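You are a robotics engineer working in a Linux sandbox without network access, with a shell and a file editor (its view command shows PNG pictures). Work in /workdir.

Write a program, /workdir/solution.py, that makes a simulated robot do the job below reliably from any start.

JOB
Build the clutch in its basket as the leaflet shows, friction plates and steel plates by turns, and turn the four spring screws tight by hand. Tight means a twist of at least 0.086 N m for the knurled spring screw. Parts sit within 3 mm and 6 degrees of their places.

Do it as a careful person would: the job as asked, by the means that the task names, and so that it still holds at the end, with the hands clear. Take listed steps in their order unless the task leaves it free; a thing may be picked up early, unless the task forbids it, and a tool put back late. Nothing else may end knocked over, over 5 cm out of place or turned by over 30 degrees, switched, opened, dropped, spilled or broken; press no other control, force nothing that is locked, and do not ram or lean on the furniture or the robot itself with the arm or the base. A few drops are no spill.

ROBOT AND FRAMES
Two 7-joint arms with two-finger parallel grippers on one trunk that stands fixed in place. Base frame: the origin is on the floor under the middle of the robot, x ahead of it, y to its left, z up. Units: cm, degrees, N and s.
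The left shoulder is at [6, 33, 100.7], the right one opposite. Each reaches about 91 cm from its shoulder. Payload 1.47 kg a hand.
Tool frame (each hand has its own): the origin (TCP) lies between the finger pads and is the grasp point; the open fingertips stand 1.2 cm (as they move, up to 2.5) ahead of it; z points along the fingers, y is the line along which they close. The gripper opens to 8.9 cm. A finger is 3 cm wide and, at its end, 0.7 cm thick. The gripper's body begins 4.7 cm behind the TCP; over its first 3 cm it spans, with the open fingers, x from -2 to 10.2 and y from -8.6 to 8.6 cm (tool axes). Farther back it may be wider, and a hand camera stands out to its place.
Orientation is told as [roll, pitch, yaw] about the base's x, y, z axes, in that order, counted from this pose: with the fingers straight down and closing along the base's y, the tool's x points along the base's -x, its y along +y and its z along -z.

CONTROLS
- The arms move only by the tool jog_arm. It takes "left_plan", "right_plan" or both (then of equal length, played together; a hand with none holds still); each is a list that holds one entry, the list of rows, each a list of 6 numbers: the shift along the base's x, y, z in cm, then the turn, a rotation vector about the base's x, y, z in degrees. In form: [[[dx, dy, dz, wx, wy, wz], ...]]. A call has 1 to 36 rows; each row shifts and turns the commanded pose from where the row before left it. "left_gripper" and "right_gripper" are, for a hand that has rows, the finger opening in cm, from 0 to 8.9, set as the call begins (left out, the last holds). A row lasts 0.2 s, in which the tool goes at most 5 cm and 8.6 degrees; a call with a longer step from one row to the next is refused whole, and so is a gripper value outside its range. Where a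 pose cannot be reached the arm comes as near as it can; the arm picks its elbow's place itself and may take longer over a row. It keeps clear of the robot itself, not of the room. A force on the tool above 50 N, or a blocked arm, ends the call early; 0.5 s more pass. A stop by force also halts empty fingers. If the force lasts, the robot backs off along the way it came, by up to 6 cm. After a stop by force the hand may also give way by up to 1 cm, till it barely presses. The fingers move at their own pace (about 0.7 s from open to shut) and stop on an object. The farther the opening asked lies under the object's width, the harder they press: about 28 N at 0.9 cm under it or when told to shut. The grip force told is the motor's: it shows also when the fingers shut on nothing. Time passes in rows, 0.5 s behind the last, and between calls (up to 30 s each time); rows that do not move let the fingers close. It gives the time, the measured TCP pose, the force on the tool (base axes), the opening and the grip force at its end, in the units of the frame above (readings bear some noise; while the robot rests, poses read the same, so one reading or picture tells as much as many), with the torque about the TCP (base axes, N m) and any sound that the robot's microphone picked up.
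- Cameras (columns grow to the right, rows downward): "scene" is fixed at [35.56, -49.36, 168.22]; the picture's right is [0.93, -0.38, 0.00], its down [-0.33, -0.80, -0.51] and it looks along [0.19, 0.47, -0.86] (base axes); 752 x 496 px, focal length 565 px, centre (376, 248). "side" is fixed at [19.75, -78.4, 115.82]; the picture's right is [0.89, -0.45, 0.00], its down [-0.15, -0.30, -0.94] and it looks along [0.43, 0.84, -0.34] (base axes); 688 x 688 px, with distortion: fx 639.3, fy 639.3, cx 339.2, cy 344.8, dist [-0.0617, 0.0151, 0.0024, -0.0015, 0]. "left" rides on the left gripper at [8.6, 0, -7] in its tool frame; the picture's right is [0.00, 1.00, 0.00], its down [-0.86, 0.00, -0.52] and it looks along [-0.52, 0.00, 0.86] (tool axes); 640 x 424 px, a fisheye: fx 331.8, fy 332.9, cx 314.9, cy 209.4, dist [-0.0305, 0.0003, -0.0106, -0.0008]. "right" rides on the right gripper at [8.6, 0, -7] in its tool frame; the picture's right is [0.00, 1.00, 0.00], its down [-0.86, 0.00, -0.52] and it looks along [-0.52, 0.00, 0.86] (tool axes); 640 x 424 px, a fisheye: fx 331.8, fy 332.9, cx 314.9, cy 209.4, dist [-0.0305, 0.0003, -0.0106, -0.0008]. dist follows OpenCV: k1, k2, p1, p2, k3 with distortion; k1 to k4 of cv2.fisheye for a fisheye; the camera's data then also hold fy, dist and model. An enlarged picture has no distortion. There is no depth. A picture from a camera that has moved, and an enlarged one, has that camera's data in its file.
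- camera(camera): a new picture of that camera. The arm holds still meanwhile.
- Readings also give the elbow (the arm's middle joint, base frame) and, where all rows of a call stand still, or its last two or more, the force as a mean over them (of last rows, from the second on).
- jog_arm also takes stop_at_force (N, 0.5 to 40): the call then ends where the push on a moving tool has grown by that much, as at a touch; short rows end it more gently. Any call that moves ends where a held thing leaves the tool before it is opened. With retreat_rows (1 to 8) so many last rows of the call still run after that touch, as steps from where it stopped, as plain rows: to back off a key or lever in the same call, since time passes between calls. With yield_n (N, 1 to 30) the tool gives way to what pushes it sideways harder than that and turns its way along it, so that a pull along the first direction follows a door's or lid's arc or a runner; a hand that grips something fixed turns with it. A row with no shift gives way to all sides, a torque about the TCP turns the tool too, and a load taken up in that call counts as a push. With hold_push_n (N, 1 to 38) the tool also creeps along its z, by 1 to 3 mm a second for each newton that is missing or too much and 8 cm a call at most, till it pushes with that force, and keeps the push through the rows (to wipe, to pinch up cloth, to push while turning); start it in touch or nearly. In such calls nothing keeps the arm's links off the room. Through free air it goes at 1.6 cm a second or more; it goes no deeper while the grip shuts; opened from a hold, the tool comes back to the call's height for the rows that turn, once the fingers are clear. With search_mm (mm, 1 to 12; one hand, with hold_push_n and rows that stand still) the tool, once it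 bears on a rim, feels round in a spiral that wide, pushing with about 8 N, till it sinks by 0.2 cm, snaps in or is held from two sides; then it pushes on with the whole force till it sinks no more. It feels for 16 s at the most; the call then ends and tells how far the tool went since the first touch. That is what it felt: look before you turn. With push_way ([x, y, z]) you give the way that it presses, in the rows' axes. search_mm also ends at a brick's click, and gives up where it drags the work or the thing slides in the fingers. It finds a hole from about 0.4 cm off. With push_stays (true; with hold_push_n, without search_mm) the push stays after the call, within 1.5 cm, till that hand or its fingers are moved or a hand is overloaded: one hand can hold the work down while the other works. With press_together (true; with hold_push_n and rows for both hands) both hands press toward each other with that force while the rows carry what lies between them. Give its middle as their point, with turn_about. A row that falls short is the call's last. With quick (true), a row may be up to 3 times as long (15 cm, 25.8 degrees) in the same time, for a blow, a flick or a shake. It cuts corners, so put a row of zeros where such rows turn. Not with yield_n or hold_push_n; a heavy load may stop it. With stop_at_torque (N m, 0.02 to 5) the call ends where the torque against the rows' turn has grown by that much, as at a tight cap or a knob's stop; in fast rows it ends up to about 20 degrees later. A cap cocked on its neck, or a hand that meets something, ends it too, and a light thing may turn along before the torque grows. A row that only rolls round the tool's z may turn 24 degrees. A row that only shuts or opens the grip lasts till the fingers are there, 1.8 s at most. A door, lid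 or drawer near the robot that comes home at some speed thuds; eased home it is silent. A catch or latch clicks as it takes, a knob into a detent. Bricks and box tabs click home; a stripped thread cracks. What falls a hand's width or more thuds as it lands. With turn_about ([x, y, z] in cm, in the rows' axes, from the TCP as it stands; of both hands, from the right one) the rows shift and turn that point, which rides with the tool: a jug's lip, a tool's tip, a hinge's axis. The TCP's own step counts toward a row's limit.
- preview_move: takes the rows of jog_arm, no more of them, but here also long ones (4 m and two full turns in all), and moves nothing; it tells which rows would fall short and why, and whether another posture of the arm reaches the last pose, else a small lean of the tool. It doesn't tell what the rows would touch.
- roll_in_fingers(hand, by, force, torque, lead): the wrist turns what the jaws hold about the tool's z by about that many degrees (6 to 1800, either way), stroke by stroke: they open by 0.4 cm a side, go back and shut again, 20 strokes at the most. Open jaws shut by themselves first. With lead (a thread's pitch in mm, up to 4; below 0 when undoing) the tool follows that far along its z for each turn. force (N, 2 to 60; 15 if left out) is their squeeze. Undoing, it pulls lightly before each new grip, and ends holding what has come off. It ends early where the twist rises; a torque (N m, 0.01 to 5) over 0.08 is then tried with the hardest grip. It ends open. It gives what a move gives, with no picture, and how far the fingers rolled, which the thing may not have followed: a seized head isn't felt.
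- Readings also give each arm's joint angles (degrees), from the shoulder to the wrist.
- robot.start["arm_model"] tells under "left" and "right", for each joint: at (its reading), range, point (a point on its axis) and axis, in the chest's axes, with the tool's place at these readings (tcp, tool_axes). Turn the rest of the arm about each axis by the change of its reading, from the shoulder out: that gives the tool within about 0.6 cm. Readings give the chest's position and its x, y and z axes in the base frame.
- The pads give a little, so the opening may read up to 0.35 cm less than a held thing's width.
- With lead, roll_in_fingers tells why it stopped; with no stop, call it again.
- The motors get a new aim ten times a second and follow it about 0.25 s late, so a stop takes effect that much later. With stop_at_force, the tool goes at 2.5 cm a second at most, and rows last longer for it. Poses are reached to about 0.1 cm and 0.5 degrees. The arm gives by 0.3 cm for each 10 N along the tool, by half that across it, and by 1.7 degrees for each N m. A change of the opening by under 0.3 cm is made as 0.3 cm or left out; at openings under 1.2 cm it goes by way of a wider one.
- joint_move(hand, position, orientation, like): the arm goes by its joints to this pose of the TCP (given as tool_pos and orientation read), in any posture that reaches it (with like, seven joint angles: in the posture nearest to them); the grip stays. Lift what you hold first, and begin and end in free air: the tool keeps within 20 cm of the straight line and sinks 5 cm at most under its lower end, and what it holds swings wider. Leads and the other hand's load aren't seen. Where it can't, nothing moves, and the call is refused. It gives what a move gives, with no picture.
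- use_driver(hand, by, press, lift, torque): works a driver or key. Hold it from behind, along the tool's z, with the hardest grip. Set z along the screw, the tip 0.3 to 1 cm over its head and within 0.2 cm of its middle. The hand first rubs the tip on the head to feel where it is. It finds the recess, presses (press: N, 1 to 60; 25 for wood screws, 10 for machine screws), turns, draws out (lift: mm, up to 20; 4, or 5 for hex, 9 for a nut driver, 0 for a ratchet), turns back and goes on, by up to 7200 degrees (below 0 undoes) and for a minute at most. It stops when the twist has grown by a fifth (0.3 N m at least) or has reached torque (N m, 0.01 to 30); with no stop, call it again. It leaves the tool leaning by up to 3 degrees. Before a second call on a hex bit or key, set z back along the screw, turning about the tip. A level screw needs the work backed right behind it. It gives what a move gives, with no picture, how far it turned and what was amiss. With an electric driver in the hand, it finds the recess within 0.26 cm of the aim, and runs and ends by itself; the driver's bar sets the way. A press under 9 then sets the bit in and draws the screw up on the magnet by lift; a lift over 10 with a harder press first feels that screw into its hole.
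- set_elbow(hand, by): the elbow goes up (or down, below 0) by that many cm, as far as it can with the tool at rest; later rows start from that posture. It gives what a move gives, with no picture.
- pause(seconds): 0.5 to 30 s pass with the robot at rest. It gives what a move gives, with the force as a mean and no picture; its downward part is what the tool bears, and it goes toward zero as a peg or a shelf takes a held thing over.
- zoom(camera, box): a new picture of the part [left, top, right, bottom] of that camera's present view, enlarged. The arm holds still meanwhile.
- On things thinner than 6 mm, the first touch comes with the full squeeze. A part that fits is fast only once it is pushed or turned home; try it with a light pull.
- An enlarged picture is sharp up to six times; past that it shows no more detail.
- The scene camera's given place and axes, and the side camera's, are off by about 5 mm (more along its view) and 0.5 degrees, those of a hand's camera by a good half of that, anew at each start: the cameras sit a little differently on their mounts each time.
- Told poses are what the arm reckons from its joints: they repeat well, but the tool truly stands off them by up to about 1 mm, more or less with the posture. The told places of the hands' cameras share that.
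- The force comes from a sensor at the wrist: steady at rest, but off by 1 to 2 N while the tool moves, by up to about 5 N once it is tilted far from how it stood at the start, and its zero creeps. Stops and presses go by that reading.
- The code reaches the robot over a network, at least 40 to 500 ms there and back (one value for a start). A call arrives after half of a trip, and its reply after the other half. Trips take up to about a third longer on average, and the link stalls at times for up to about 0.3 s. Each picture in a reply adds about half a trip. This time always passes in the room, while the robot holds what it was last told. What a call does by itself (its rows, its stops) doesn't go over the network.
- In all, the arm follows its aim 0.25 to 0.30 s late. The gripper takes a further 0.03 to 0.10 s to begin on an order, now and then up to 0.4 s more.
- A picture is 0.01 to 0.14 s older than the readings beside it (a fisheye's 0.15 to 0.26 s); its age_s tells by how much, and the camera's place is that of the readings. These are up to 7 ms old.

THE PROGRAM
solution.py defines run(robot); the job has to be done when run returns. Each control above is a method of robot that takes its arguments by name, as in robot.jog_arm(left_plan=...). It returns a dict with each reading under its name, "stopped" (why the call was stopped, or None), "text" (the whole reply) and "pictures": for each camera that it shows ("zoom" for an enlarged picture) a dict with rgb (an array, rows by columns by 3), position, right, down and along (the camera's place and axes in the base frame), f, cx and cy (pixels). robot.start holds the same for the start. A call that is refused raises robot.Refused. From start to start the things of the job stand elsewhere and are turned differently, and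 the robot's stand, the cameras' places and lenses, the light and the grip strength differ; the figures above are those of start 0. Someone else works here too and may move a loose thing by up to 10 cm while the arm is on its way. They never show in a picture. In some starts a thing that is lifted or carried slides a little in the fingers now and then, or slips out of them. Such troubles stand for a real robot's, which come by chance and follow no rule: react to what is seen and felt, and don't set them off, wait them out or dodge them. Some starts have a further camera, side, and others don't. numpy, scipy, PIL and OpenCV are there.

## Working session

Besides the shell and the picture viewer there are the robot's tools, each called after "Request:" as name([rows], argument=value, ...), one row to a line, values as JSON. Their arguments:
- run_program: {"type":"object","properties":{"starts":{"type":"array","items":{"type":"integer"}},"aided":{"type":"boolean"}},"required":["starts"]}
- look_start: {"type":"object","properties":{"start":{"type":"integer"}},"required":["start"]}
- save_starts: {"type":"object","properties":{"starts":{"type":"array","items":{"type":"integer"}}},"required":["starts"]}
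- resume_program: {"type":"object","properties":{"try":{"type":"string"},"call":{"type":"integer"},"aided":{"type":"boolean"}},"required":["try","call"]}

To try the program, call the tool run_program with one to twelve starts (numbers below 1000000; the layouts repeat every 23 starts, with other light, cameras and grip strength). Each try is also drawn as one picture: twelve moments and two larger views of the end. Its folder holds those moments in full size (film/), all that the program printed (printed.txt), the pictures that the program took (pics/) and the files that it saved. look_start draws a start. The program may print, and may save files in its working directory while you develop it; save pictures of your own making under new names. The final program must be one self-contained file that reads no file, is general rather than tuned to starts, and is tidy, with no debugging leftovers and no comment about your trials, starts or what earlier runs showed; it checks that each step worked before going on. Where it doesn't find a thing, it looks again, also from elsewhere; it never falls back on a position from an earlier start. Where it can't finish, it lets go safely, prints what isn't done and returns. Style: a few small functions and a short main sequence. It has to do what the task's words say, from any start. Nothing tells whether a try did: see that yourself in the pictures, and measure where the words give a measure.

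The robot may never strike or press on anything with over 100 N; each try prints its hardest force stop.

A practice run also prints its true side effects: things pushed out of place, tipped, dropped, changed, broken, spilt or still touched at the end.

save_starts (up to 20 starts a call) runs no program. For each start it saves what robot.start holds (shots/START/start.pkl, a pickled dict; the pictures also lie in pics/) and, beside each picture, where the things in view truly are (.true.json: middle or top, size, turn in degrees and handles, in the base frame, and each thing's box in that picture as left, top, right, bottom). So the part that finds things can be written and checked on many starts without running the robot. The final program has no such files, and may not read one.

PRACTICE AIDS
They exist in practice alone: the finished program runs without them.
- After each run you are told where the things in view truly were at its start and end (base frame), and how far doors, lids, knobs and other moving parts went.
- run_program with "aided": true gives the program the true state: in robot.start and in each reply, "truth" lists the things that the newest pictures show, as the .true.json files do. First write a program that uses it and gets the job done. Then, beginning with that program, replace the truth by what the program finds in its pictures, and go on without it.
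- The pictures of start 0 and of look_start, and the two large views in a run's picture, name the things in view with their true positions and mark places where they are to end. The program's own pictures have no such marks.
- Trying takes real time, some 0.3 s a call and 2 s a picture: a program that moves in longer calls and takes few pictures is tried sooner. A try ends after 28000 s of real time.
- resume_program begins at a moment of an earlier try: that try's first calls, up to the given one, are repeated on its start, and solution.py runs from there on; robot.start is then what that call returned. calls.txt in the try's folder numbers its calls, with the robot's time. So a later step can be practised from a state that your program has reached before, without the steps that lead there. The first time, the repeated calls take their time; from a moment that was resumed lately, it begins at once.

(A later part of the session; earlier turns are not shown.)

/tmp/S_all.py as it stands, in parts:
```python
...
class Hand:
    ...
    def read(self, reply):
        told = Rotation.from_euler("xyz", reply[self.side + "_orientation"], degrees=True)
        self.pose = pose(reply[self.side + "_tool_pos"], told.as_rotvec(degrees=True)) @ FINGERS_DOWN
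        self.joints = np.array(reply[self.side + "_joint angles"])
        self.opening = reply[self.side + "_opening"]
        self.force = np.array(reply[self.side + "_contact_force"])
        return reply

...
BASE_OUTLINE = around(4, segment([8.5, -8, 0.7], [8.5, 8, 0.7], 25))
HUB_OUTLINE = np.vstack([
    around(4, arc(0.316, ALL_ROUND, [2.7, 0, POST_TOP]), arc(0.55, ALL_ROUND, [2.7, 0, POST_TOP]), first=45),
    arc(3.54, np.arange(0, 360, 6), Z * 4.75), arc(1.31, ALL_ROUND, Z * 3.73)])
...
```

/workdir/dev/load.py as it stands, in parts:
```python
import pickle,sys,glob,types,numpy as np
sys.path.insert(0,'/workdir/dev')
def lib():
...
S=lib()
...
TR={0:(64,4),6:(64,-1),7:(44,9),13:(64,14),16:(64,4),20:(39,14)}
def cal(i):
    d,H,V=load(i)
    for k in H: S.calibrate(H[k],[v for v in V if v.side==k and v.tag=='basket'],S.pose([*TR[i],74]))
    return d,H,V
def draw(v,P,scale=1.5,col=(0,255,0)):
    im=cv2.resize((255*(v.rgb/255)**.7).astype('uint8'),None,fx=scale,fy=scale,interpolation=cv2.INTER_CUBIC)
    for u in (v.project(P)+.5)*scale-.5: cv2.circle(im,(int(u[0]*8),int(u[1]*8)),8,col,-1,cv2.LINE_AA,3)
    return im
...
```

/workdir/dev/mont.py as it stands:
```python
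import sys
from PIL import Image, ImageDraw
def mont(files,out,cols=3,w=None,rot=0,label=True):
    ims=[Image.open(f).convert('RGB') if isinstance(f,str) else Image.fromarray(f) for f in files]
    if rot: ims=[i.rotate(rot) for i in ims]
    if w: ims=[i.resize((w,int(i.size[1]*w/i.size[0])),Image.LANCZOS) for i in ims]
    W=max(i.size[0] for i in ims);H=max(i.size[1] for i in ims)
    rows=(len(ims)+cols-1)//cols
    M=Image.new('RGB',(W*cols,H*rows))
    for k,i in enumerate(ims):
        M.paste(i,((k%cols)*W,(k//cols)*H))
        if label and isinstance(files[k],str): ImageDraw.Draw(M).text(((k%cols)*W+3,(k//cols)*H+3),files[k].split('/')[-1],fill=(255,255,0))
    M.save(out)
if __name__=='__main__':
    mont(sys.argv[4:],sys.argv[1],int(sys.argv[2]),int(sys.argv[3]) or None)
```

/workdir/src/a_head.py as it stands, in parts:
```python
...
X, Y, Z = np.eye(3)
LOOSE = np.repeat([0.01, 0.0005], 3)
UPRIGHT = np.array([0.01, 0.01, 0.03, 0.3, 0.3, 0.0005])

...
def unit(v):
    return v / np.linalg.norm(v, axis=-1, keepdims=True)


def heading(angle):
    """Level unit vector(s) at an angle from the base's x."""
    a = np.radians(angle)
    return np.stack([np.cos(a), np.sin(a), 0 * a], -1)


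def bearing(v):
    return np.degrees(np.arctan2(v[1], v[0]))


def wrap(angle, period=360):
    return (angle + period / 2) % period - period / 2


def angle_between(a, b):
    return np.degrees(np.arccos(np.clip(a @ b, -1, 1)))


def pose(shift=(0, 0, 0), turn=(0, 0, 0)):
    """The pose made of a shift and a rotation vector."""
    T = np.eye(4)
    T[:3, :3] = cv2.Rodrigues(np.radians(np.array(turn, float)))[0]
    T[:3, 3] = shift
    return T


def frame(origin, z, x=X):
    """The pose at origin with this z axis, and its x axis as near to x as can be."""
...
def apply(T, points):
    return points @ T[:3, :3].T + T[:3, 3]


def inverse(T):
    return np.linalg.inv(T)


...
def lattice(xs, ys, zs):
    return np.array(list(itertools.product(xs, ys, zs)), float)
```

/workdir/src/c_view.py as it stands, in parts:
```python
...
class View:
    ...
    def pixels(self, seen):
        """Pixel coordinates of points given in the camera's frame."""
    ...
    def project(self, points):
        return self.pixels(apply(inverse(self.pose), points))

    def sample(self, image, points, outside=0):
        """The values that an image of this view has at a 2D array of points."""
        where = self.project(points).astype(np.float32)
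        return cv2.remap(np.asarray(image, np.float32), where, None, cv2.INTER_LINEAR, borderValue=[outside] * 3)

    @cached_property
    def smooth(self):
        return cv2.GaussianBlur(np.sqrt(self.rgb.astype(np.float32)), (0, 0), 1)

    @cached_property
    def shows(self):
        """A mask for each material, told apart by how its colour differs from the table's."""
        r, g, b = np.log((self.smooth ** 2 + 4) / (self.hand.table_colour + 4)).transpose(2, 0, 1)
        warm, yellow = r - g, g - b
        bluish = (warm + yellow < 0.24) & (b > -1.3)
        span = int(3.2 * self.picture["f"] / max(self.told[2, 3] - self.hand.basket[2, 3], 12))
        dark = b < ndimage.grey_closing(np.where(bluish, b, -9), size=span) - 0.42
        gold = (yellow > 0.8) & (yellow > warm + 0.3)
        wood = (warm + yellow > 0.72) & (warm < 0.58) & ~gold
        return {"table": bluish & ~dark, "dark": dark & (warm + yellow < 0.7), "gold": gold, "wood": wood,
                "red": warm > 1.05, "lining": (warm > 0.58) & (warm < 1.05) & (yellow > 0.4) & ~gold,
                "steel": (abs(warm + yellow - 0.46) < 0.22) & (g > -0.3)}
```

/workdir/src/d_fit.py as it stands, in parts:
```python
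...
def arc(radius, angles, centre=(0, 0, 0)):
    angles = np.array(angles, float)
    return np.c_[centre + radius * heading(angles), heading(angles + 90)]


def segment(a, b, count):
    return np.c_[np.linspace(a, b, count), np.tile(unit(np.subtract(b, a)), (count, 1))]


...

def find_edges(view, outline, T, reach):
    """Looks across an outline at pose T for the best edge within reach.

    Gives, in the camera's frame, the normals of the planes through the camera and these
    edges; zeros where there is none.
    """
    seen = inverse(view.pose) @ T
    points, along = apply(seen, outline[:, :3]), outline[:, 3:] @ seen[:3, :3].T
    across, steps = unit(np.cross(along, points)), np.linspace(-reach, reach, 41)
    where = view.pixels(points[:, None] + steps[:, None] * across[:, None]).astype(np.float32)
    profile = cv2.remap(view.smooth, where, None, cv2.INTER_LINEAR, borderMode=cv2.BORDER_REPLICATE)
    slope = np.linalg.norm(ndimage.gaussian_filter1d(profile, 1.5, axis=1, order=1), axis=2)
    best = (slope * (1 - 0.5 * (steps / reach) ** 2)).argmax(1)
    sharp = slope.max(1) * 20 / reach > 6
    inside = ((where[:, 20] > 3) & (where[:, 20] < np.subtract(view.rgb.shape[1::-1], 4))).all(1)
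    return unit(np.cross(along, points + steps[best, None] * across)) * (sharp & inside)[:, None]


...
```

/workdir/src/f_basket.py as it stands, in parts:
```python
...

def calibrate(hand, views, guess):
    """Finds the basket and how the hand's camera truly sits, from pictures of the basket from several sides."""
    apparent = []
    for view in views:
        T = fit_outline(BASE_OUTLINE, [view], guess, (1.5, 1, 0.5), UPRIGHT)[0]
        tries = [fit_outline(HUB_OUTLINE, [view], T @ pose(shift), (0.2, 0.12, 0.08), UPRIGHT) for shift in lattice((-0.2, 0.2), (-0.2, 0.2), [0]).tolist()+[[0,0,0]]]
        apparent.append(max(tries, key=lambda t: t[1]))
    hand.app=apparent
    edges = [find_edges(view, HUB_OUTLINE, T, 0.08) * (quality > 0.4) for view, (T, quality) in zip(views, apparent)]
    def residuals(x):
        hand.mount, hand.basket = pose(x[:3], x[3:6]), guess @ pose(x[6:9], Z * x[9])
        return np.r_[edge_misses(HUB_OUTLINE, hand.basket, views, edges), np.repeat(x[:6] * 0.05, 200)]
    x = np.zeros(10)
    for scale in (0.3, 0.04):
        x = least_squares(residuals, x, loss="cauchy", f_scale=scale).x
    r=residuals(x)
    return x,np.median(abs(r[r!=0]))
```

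View /tmp/v/a.png

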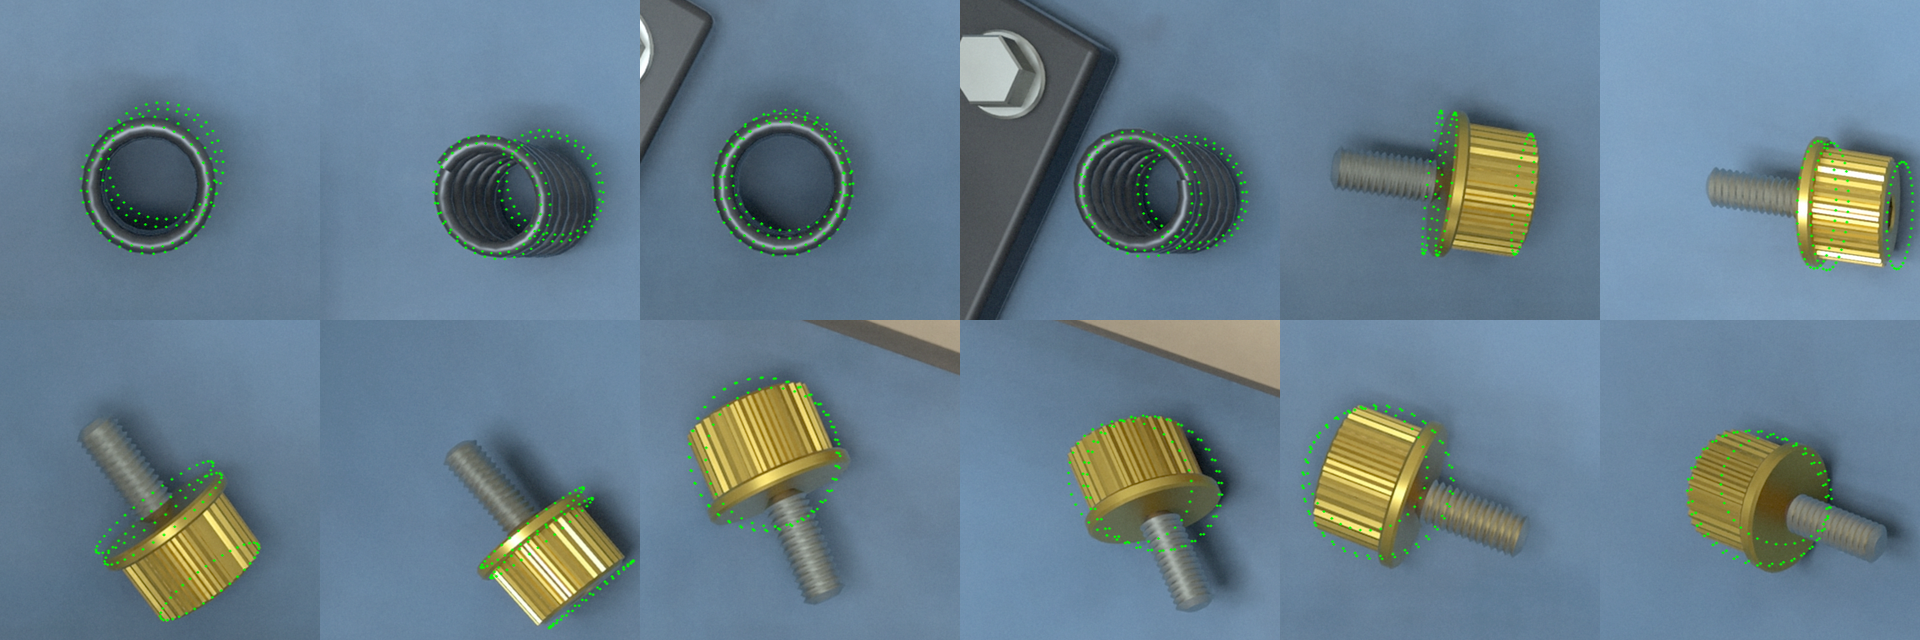

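```bash
cd /workdir; python3 - <<'E'
s=open('/workdir/src/d_fit.py').read()
a=s.index("def find_edges");
s=s[:a]+'''def solid_outline(cylinders, eye):
    """What shows of a stack of cylinders (bottom, top, radius) from a point: rims and flanks."""
    rows = []
    for low, high, radius in cylinders:
        rows += [arc(radius, np.arange(0, 360, 12 / radius), Z * height) for height in (low, high)]
        flank = np.degrees(np.arccos(min(1, radius / np.hypot(*eye[:2]))))
        for side in radius * heading(bearing(eye) + np.array([flank, -flank])):
            rows.append(segment(side + Z * low, side + Z * high, int((high - low) / 0.14) + 2)[1:-1])
    rows = np.vstack(rows)
    rays = rows[:, None, :3] + unit(eye - rows[:, None, :3]) * np.arange(0.06, 3, 0.06)[:, None]
    out, up = np.hypot(rays[..., 0], rays[..., 1]), rays[..., 2]
    hidden = [((out < radius - 0.02) & (up > low + 0.01) & (up < high - 0.01)).any(1) for low, high, radius in cylinders]
    return rows[~np.any(hidden, axis=0)]


def find_edges(view, outline, T, reach):
    """Looks across an outline at pose T for the best edge within reach.

    Gives the outline's points that have one and, in the camera's frame, the normals of the
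    planes through the camera and those edges.
    """
    seen = inverse(view.pose) @ T
    points, along = apply(seen, outline[:, :3]), outline[:, 3:] @ seen[:3, :3].T
    across, steps = unit(np.cross(along, points)), np.linspace(-reach, reach, 41)
    where = view.pixels(points[:, None] + steps[:, None] * across[:, None]).astype(np.float32)
    profile = cv2.remap(view.tones, where, None, cv2.INTER_LINEAR, borderMode=cv2.BORDER_REPLICATE)
    slope = np.linalg.norm(ndimage.gaussian_filter1d(profile, 1.5, axis=1, order=1), axis=2) * 20 / reach
    best = (slope * (1 - 0.5 * (steps / reach) ** 2)).argmax(1)
    found = (slope.max(1) > 0.35) & (abs(where[:, 20] / view.rgb.shape[1::-1] - 0.5) < 0.49).all(1)
    return outline[found, :3], unit(np.cross(along, points + steps[best, None] * across))[found]


def edge_misses(T, views, edges):
    return np.concatenate([(apply(inverse(view.pose) @ T, points) * normals).sum(1)
                           for view, (points, normals) in zip(views, edges)])


def fit(shape, views, T, reaches, stiffness=LOOSE):
    """Lays a shape on the pictures' edges, from pose T on; gives its pose and the share of its outline that fits.

    The shape gives its outline as seen from a point; stiffness holds it back in each of its six ways.
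    """
    start, step = T, np.zeros(6)
    for reach in reaches:
        outlines = [shape(apply(inverse(T), view.pose[:3, 3])) for view in views]
        edges = [find_edges(view, outline, T, reach) for view, outline in zip(views, outlines)]
        step = least_squares(lambda s: np.r_[edge_misses(start @ pose(s[:3], s[3:]), views, edges), np.tile(s * stiffness, 20)],
                             step, loss="cauchy", f_scale=reach / 5, x_scale=np.repeat([1, 15], 3), max_nfev=6).x
        T = start @ pose(step[:3], step[3:])
    return T, np.sum(abs(edge_misses(T, views, edges)) < 0.03) / sum(map(len, outlines))


'''
open('/workdir/src/d_fit.py','w').write(s)
s=open('/workdir/src/c_view.py').read()
a=s.index("    @cached_property\n    def smooth");b=s.index("        bluish =")
s=s[:a]+'''    def relative(self, floor):
        """How much warmer, yellower and brighter than the table each pixel is, on a log scale."""
        light = cv2.GaussianBlur(self.rgb.astype(np.float32), (0, 0), 1)
        r, g, b = np.log((light + floor) / (self.hand.table_colour + floor)).transpose(2, 0, 1)
        return r - g, g - b, g

    @cached_property
    def tones(self):
        return np.dstack(self.relative(20)).astype(np.float32) * np.float32([1, 1, 0.4])

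    @cached_property
    def shows(self):
        """A mask for each material, told apart by how its colour differs from the table's."""
        warm, yellow, g = self.relative(4)
        b = g - yellow
'''+s[b:]
open('/workdir/src/c_view.py','w').write(s)
s=open('/workdir/src/a_head.py').read()
s=s.replace("LOOSE = np.repeat([0.01, 0.0005], 3)\nUPRIGHT = np.array([0.01, 0.01, 0.03, 0.3, 0.3, 0.0005])","LOOSE = np.repeat([0.003, 0.0002], 3)\nUPRIGHT = np.array([0.003, 0.003, 0.01, 0.05, 0.05, 0.0002])")
open('/workdir/src/a_head.py','w').write(s)
s=open('/workdir/src/f_basket.py').read()
a=s.index("def calibrate")
s=s[:a]+'''def calibrate(hand, views, guess):
    """Finds the basket, and how the hand's camera truly sits, from pictures of the basket from several sides."""
    hand.mount, good, edges = np.eye(4), [], []
    for view in views:
        base = fit(lambda eye: BASE_OUTLINE, [view], guess, (2, 1, 0.5), UPRIGHT)[0]
        tries = [fit(lambda eye: HUB_OUTLINE, [view], base @ pose(shift), (0.2, 0.12, 0.08), UPRIGHT)
                 for shift in lattice((-0.2, 0, 0.2), (-0.2, 0, 0.2), [0])]
        T, quality = max(tries, key=lambda found: found[1])
        if quality > 0.45:
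            good.append(view)
            edges.append(find_edges(view, HUB_OUTLINE, T, 0.08))
        hand.qs=getattr(hand,'qs',[])+[round(float(quality),2)]
    if len(good) < 3:
        return False

    def residuals(x):
        hand.mount, hand.basket = pose(x[:3], x[3:6]), guess @ pose(x[6:9], Z * x[9])
        return np.r_[edge_misses(hand.basket, good, edges), np.tile(x[:6] * 0.04, 200)]

    x = np.zeros(10)
    for scale in (0.4, 0.04):
        x = least_squares(residuals, x, loss="cauchy", f_scale=scale).x
    return np.mean(abs(residuals(x)[:-1200]) < 0.06) > 0.6


'''
open('/workdir/src/f_basket.py','w').write(s)
E
cat > /tmp/t3.py <<'E'
import sys,time,json;sys.path.insert(0,'/workdir/dev')
from load import *
from mont import mont
from scipy.optimize import least_squares
ims=[];np.set_printoptions(precision=3)
def cyl(p): return np.array([(-p[0],0,p[1]),(0,p[2],p[3]),(p[2],p[4],p[5])])
def remap(pts,c0,c1):
    out=pts.copy();r=np.hypot(pts[:,0],pts[:,1]);k=abs(r[:,None]-c0[:,2]).argmin(1)
    out[:,:2]*=(c1[k,2]/c0[k,2])[:,None];out[:,2]=c1[k,0]+(pts[:,2]-c0[k,0])/(c0[k,1]-c0[k,0])*(c1[k,1]-c1[k,0]);return out
for i in (0,13,16):
    d,H,V=cal(i);print(i,[(H[k].basket[:3,3]-[*TR[i],74],H[k].qs) for k in H])
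    for a,b in zip(V,V[1:]):
        if a.tag=='top' and 'screw' in a.info['name'] and 60<a.info['tilt']<120:
            t=a.info;c=np.array(t['centre']);p=np.array([1.6,.29,.15,1.0,1.1,.85])
            T=S.frame(c,S.heading(t['yaw'])-.14*S.Z)@S.pose(S.Z*.25)
            T,q=S.fit(lambda e:S.solid_outline(cyl(p),e),[a,b],T,(.3,.2,.12))
            for reach in (.15,.12,.08,.06):
                c0=cyl(p);E=[S.find_edges(v,S.solid_outline(c0,S.apply(S.inverse(T),v.pose[:3,3])),T,reach) for v in (a,b)]
                s=least_squares(lambda y:S.edge_misses(T@S.pose(y[6:9],[*y[9:11],0]),[a,b],[(remap(P,c0,cyl(y[:6])),n) for P,n in E]),np.r_[p,np.zeros(5)],loss='cauchy',f_scale=reach/5)
                p=s.x[:6];T=T@S.pose(s.x[6:9],[*s.x[9:11],0])
            print('   ',p,(S.apply(T,S.Z*-.25)-c).round(2),'tilt %.1f/%d yaw %.1f q %.2f'%(S.angle_between(T[:3,2],S.Z),t['tilt'],S.wrap(S.bearing(T[:3,2])-t['yaw']),q))
            if i==13: ims+=[draw(v,S.apply(T,S.solid_outline(cyl(p),S.apply(S.inverse(T),v.pose[:3,3]))[:,:3]),1.5)[195:765,195:765] for v in(a,b)]
mont(ims,'/tmp/v/a.png',4,450)
E
python3 /tmp/t3.py
```

```text
0 [(array([ 0.018,  0.112, -0.125]), [0.82, 0.77, 0.83, 0.77, 0.72]), (array([-0.005, -0.055, -0.016]), [0.75, 0.77, 0.83, 0.82, 0.82])]
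    [1.657 0.268 0.11  1.038 1.079 0.822] [-0.11 -0.11 -0.06] tilt 105.8/98 yaw 10.5 q 0.41
    [1.616 0.297 0.085 1.    1.106 0.854] [-0.1  -0.18  0.38] tilt 87.5/98 yaw 10.2 q 0.40
    [1.385 0.219 0.188 0.973 1.151 0.849] [ 0.02 -0.19  0.04] tilt 97.9/99 yaw -0.4 q 0.56
13 [(array([-0.085,  0.084, -0.124]), [0.85, 0.83, 0.89, 0.69, 0.73]), (array([ 0.077,  0.037, -0.064]), [0.67, 0.81, 0.79, 0.84, 0.83])]
    [1.68  0.322 0.005 0.978 0.994 0.872] [-0.02 -0.16 -0.19] tilt 91.2/98 yaw 15.1 q 0.35
    [1.624 0.326 0.116 0.91  1.027 0.808] [-0.04 -0.07  0.09] tilt 89.7/98 yaw 8.8 q 0.43
    [1.602 0.247 0.159 0.987 1.083 0.816] [-0.07  0.12 -0.33] tilt 93.2/98 yaw -4.3 q 0.49
    [1.541 0.262 0.093 0.973 1.122 0.842] [ 0.08 -0.11  0.07] tilt 98.7/98 yaw 7.4 q 0.42
16 [(array([-0.089,  0.024, -0.073]), [0.84, 0.75, 0.82, 0.78, 0.72]), (array([-0.075,  0.038,  0.042]), [0.78, 0.86, 0.84, 0.86, 0.87])]
    [1.604 0.278 0.128 0.966 0.983 0.829] [ 0.02 -0.03  0.3 ] tilt 100.8/98 yaw 1.0 q 0.48
```

View /tmp/v/a.png

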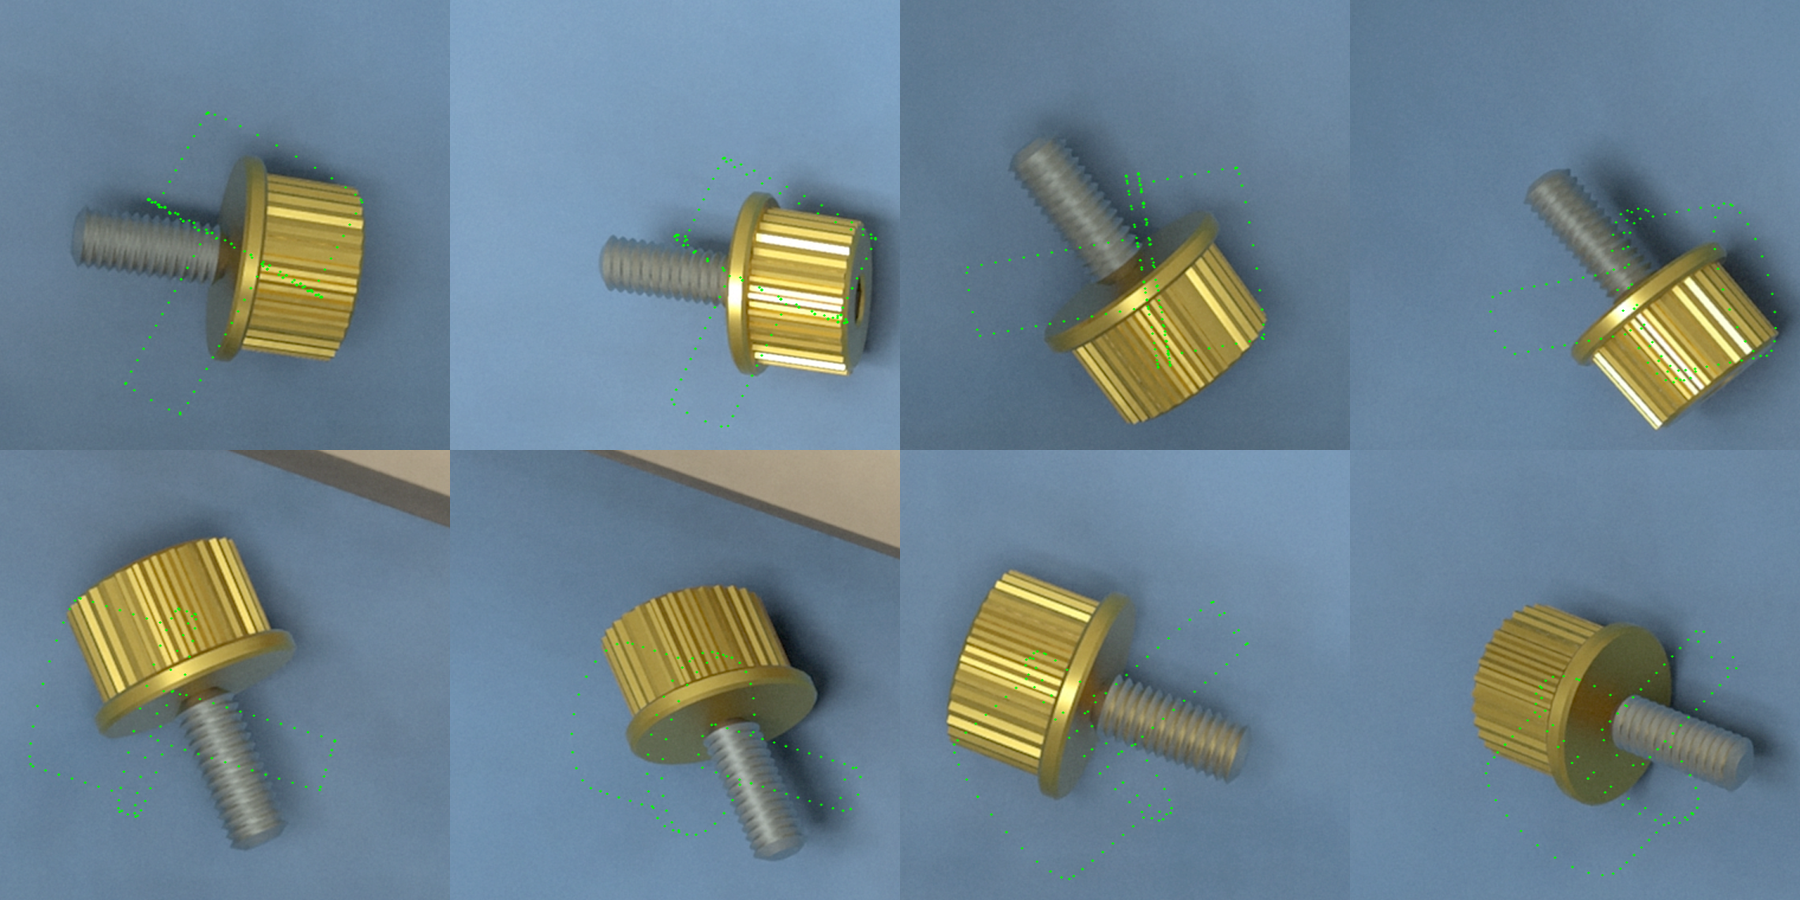

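```bash
cd /workdir; python3 - <<'E'
s=open('/workdir/src/d_fit.py').read()
s=s.replace('''    slope = np.linalg.norm(ndimage.gaussian_filter1d(profile, 1.5, axis=1, order=1), axis=2) * 20 / reach
    best = (slope * (1 - 0.5 * (steps / reach) ** 2)).argmax(1)
    found = (slope.max(1) > 0.35) & (abs(where[:, 20] / view.rgb.shape[1::-1] - 0.5) < 0.49).all(1)
''','''    blur = max(1.5, 30 * seen[2, 3] / view.picture["f"] / reach)
    contrast = np.linalg.norm(ndimage.gaussian_filter1d(profile, blur, axis=1, order=1, mode="nearest"), axis=2) * blur
    best = (contrast * (1 - 0.5 * (steps / reach) ** 2)).argmax(1)
    found = (contrast.max(1) > 0.016) & (abs(where[:, 20] / view.rgb.shape[1::-1] - 0.5) < 0.49).all(1)
''')
open('/workdir/src/d_fit.py','w').write(s)
s=open('/tmp/t3.py').read()
s=s.replace("""            T=S.frame(c,S.heading(t['yaw'])-.14*S.Z)@S.pose(S.Z*.25)
            T,q=S.fit(lambda e:S.solid_outline(cyl(p),e),[a,b],T,(.3,.2,.12))
""","""            R=sorted([S.fit(lambda e:S.solid_outline(cyl(p),e),[a,b],S.frame(c,S.heading(y)-.14*S.Z)@S.pose(S.Z*.25),(.4,.3,.2,.12)) for y in range(0,360,20)],key=lambda r:-r[1]);T,q=R[0];print(np.round([r[1] for r in R[:7]],2),end='')
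""")
open('/tmp/t3.py','w').write(s)
E
time python3 /tmp/t3.py
```

```text
0 [(array([ 0.003,  0.12 , -0.06 ]), [0.84, 0.81, 0.84, 0.77, 0.87]), (array([-0.008, -0.058, -0.005]), [0.79, 0.82, 0.86, 0.77, 0.81])]
[0.55 0.53 0.53 0.51 0.32 0.31 0.27]    [1.393 0.238 0.175 0.976 1.152 0.848] [-0.01 -0.17 -0.01] tilt 98.0/98 yaw 52.8 q 0.55
[0.54 0.45 0.41 0.41 0.31 0.29 0.29]    [1.479 0.229 0.177 0.971 1.175 0.855] [-0.01 -0.01 -0.05] tilt 98.4/98 yaw -53.7 q 0.54
[0.58 0.58 0.58 0.46 0.34 0.33 0.32]    [1.391 0.217 0.181 0.973 1.149 0.847] [ 0.02 -0.19  0.03] tilt 97.8/99 yaw -0.5 q 0.58
13 [(array([-0.089,  0.075, -0.114]), [0.86, 0.83, 0.84, 0.8, 0.87]), (array([ 0.075,  0.031, -0.049]), [0.74, 0.89, 0.83, 0.82, 0.83])]
[0.51 0.51 0.42 0.41 0.38 0.33 0.32]    [ 1.562  0.222 -0.004  0.974  0.963  0.845] [ 0.13 -0.11  0.33] tilt 94.5/98 yaw -53.7 q 0.51
[0.56 0.46 0.36 0.34 0.32 0.31 0.3 ]    [1.473 0.214 0.181 0.959 1.155 0.852] [ 0.16  0.07 -0.03] tilt 98.8/98 yaw -53.6 q 0.56
[0.62 0.62 0.6  0.32 0.31 0.31 0.31]    [1.396 0.225 0.175 0.967 1.152 0.843] [ 0.02 -0.04  0.01] tilt 98.1/98 yaw -54.4 q 0.62
[0.57 0.57 0.53 0.52 0.37 0.3  0.27]    [1.438 0.232 0.169 0.986 1.144 0.848] [ 0.1  -0.05 -0.13] tilt 97.0/98 yaw -54.0 q 0.57
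16 [(array([-0.1  ,  0.025, -0.025]), [0.83, 0.8, 0.83, 0.76, 0.85]), (array([-0.082,  0.033,  0.061]), [0.85, 0.84, 0.83, 0.8, 0.82])]
[0.52 0.49 0.44 0.35 0.33 0.33 0.29]    [1.522 0.228 0.148 0.966 1.092 0.844] [-0.01  0.09  0.08] tilt 92.4/98 yaw -52.4 q 0.52
real	0m13.253s
user	0m13.385s
sys	0m0.481s
```

View /tmp/v/a.png

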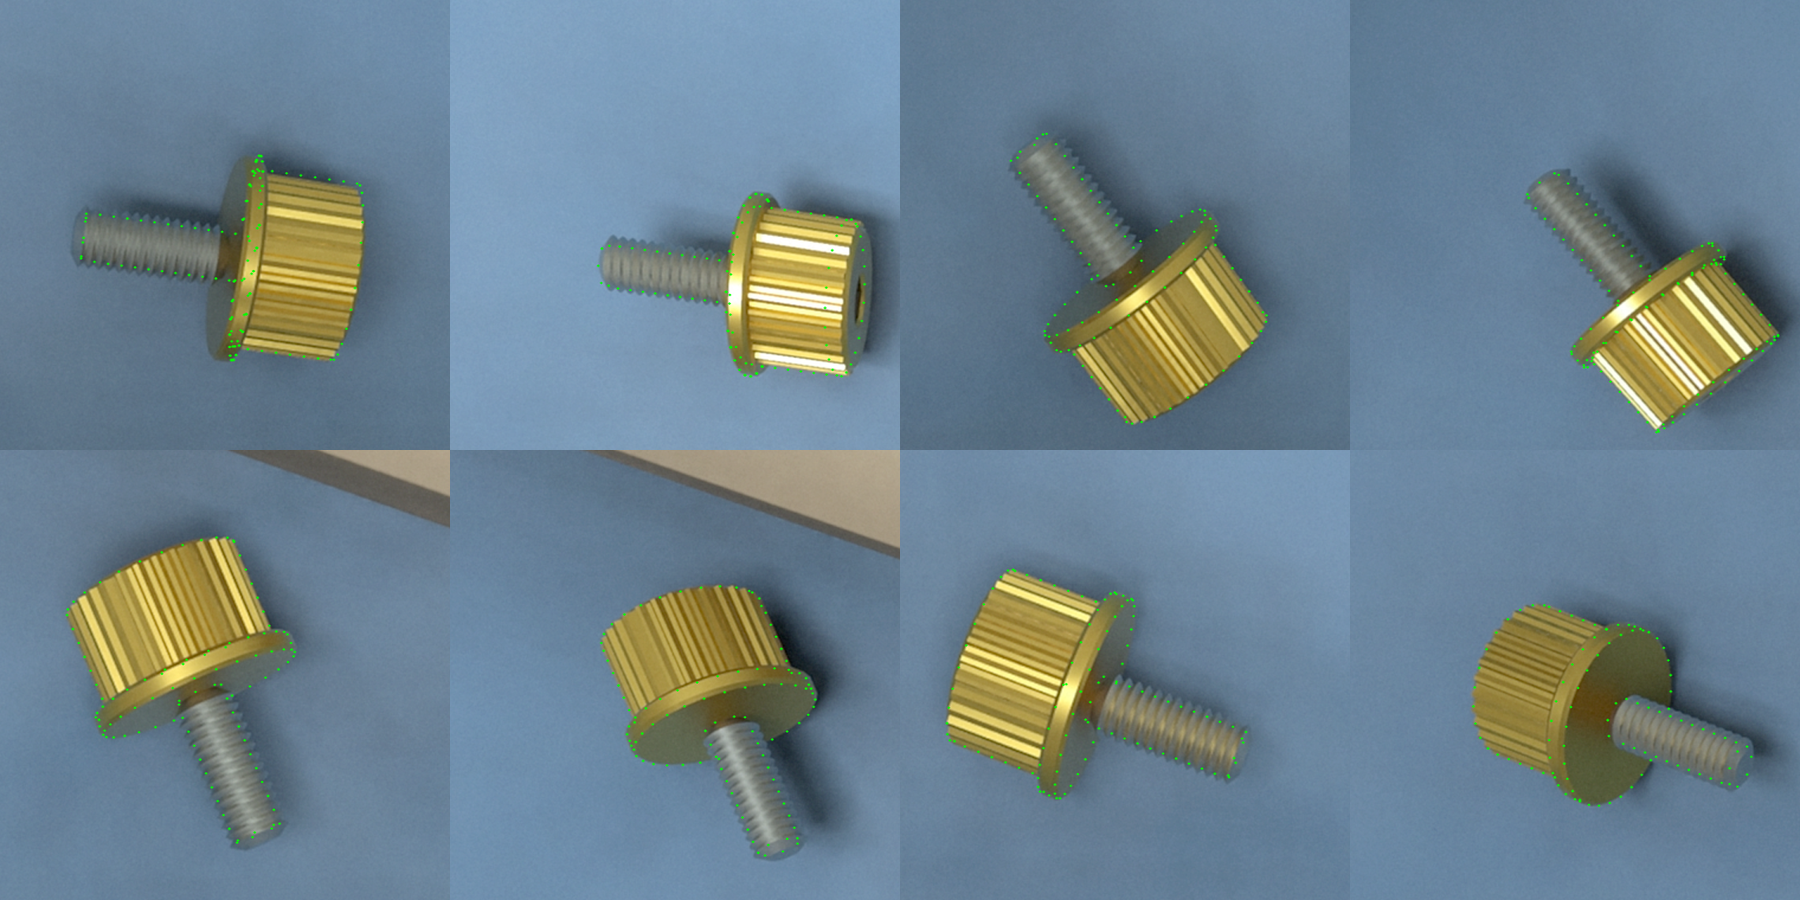

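```bash
cd /workdir; ls; ls src dev keep keep/*; wc -l src/*.py dev/*.py
```

```text
dev
keep
pics
runs
shots
solution.py
src
start0
dev:
__pycache__
base.py
baskets.json
collect.py
e1.py
e2.py
e3.py
e4.py
e5.py
load.py
m1.py
m2.py
m3.py
mont.py
side0.py
truth.py
vis.py

keep:
008
009
011
data

keep/008:
000_left.json
000_left.png
000_right.json
000_right.png
000_scene.json
000_scene.png
000_side.json
000_side.png
006_zoom.json
006_zoom.png
011_zoom.json
011_zoom.png
015_zoom.json
015_zoom.png
022_zoom.json
022_zoom.png
028_zoom.json
028_zoom.png
031_zoom.json
031_zoom.png
039_zoom.json
039_zoom.png
044_zoom.json
044_zoom.png
048_zoom.json
048_zoom.png
056_zoom.json
056_zoom.png
061_zoom.json
061_zoom.png
065_zoom.json
065_zoom.png
073_zoom.json
073_zoom.png
078_zoom.json
078_zoom.png
082_zoom.json
082_zoom.png
093_zoom.json
093_zoom.png
097_zoom.json
097_zoom.png
133_zoom.json
133_zoom.png

keep/009:
134_zoom.json
134_zoom.png
143_zoom.json
143_zoom.png
144_zoom.json
144_zoom.png
146_zoom.json
146_zoom.png
150_zoom.json
150_zoom.png
154_zoom.json
154_zoom.png
157_zoom.json
157_zoom.png
160_zoom.json
160_zoom.png
162_zoom.json
162_zoom.png

keep/011:
205_zoom.json
205_zoom.png
211_zoom.json
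211_zoom.png

keep/data:
0.pkl
13.pkl
16.pkl
20.pkl
6.pkl
7.pkl

src:
a_head.py
b_hand.py
c_view.py
d_fit.py
e_parts.py
f_basket.py
   91 src/a_head.py
  138 src/b_hand.py
   58 src/c_view.py
   71 src/d_fit.py
   24 src/e_parts.py
   52 src/f_basket.py
   76 dev/base.py
   55 dev/collect.py
   22 dev/e1.py
   38 dev/e2.py
   19 dev/e3.py
   34 dev/e4.py
   14 dev/e5.py
   32 dev/load.py
   23 dev/m1.py
   39 dev/m2.py
   19 dev/m3.py
   15 dev/mont.py
    2 dev/side0.py
    8 dev/truth.py
   58 dev/vis.py
  888 total
```

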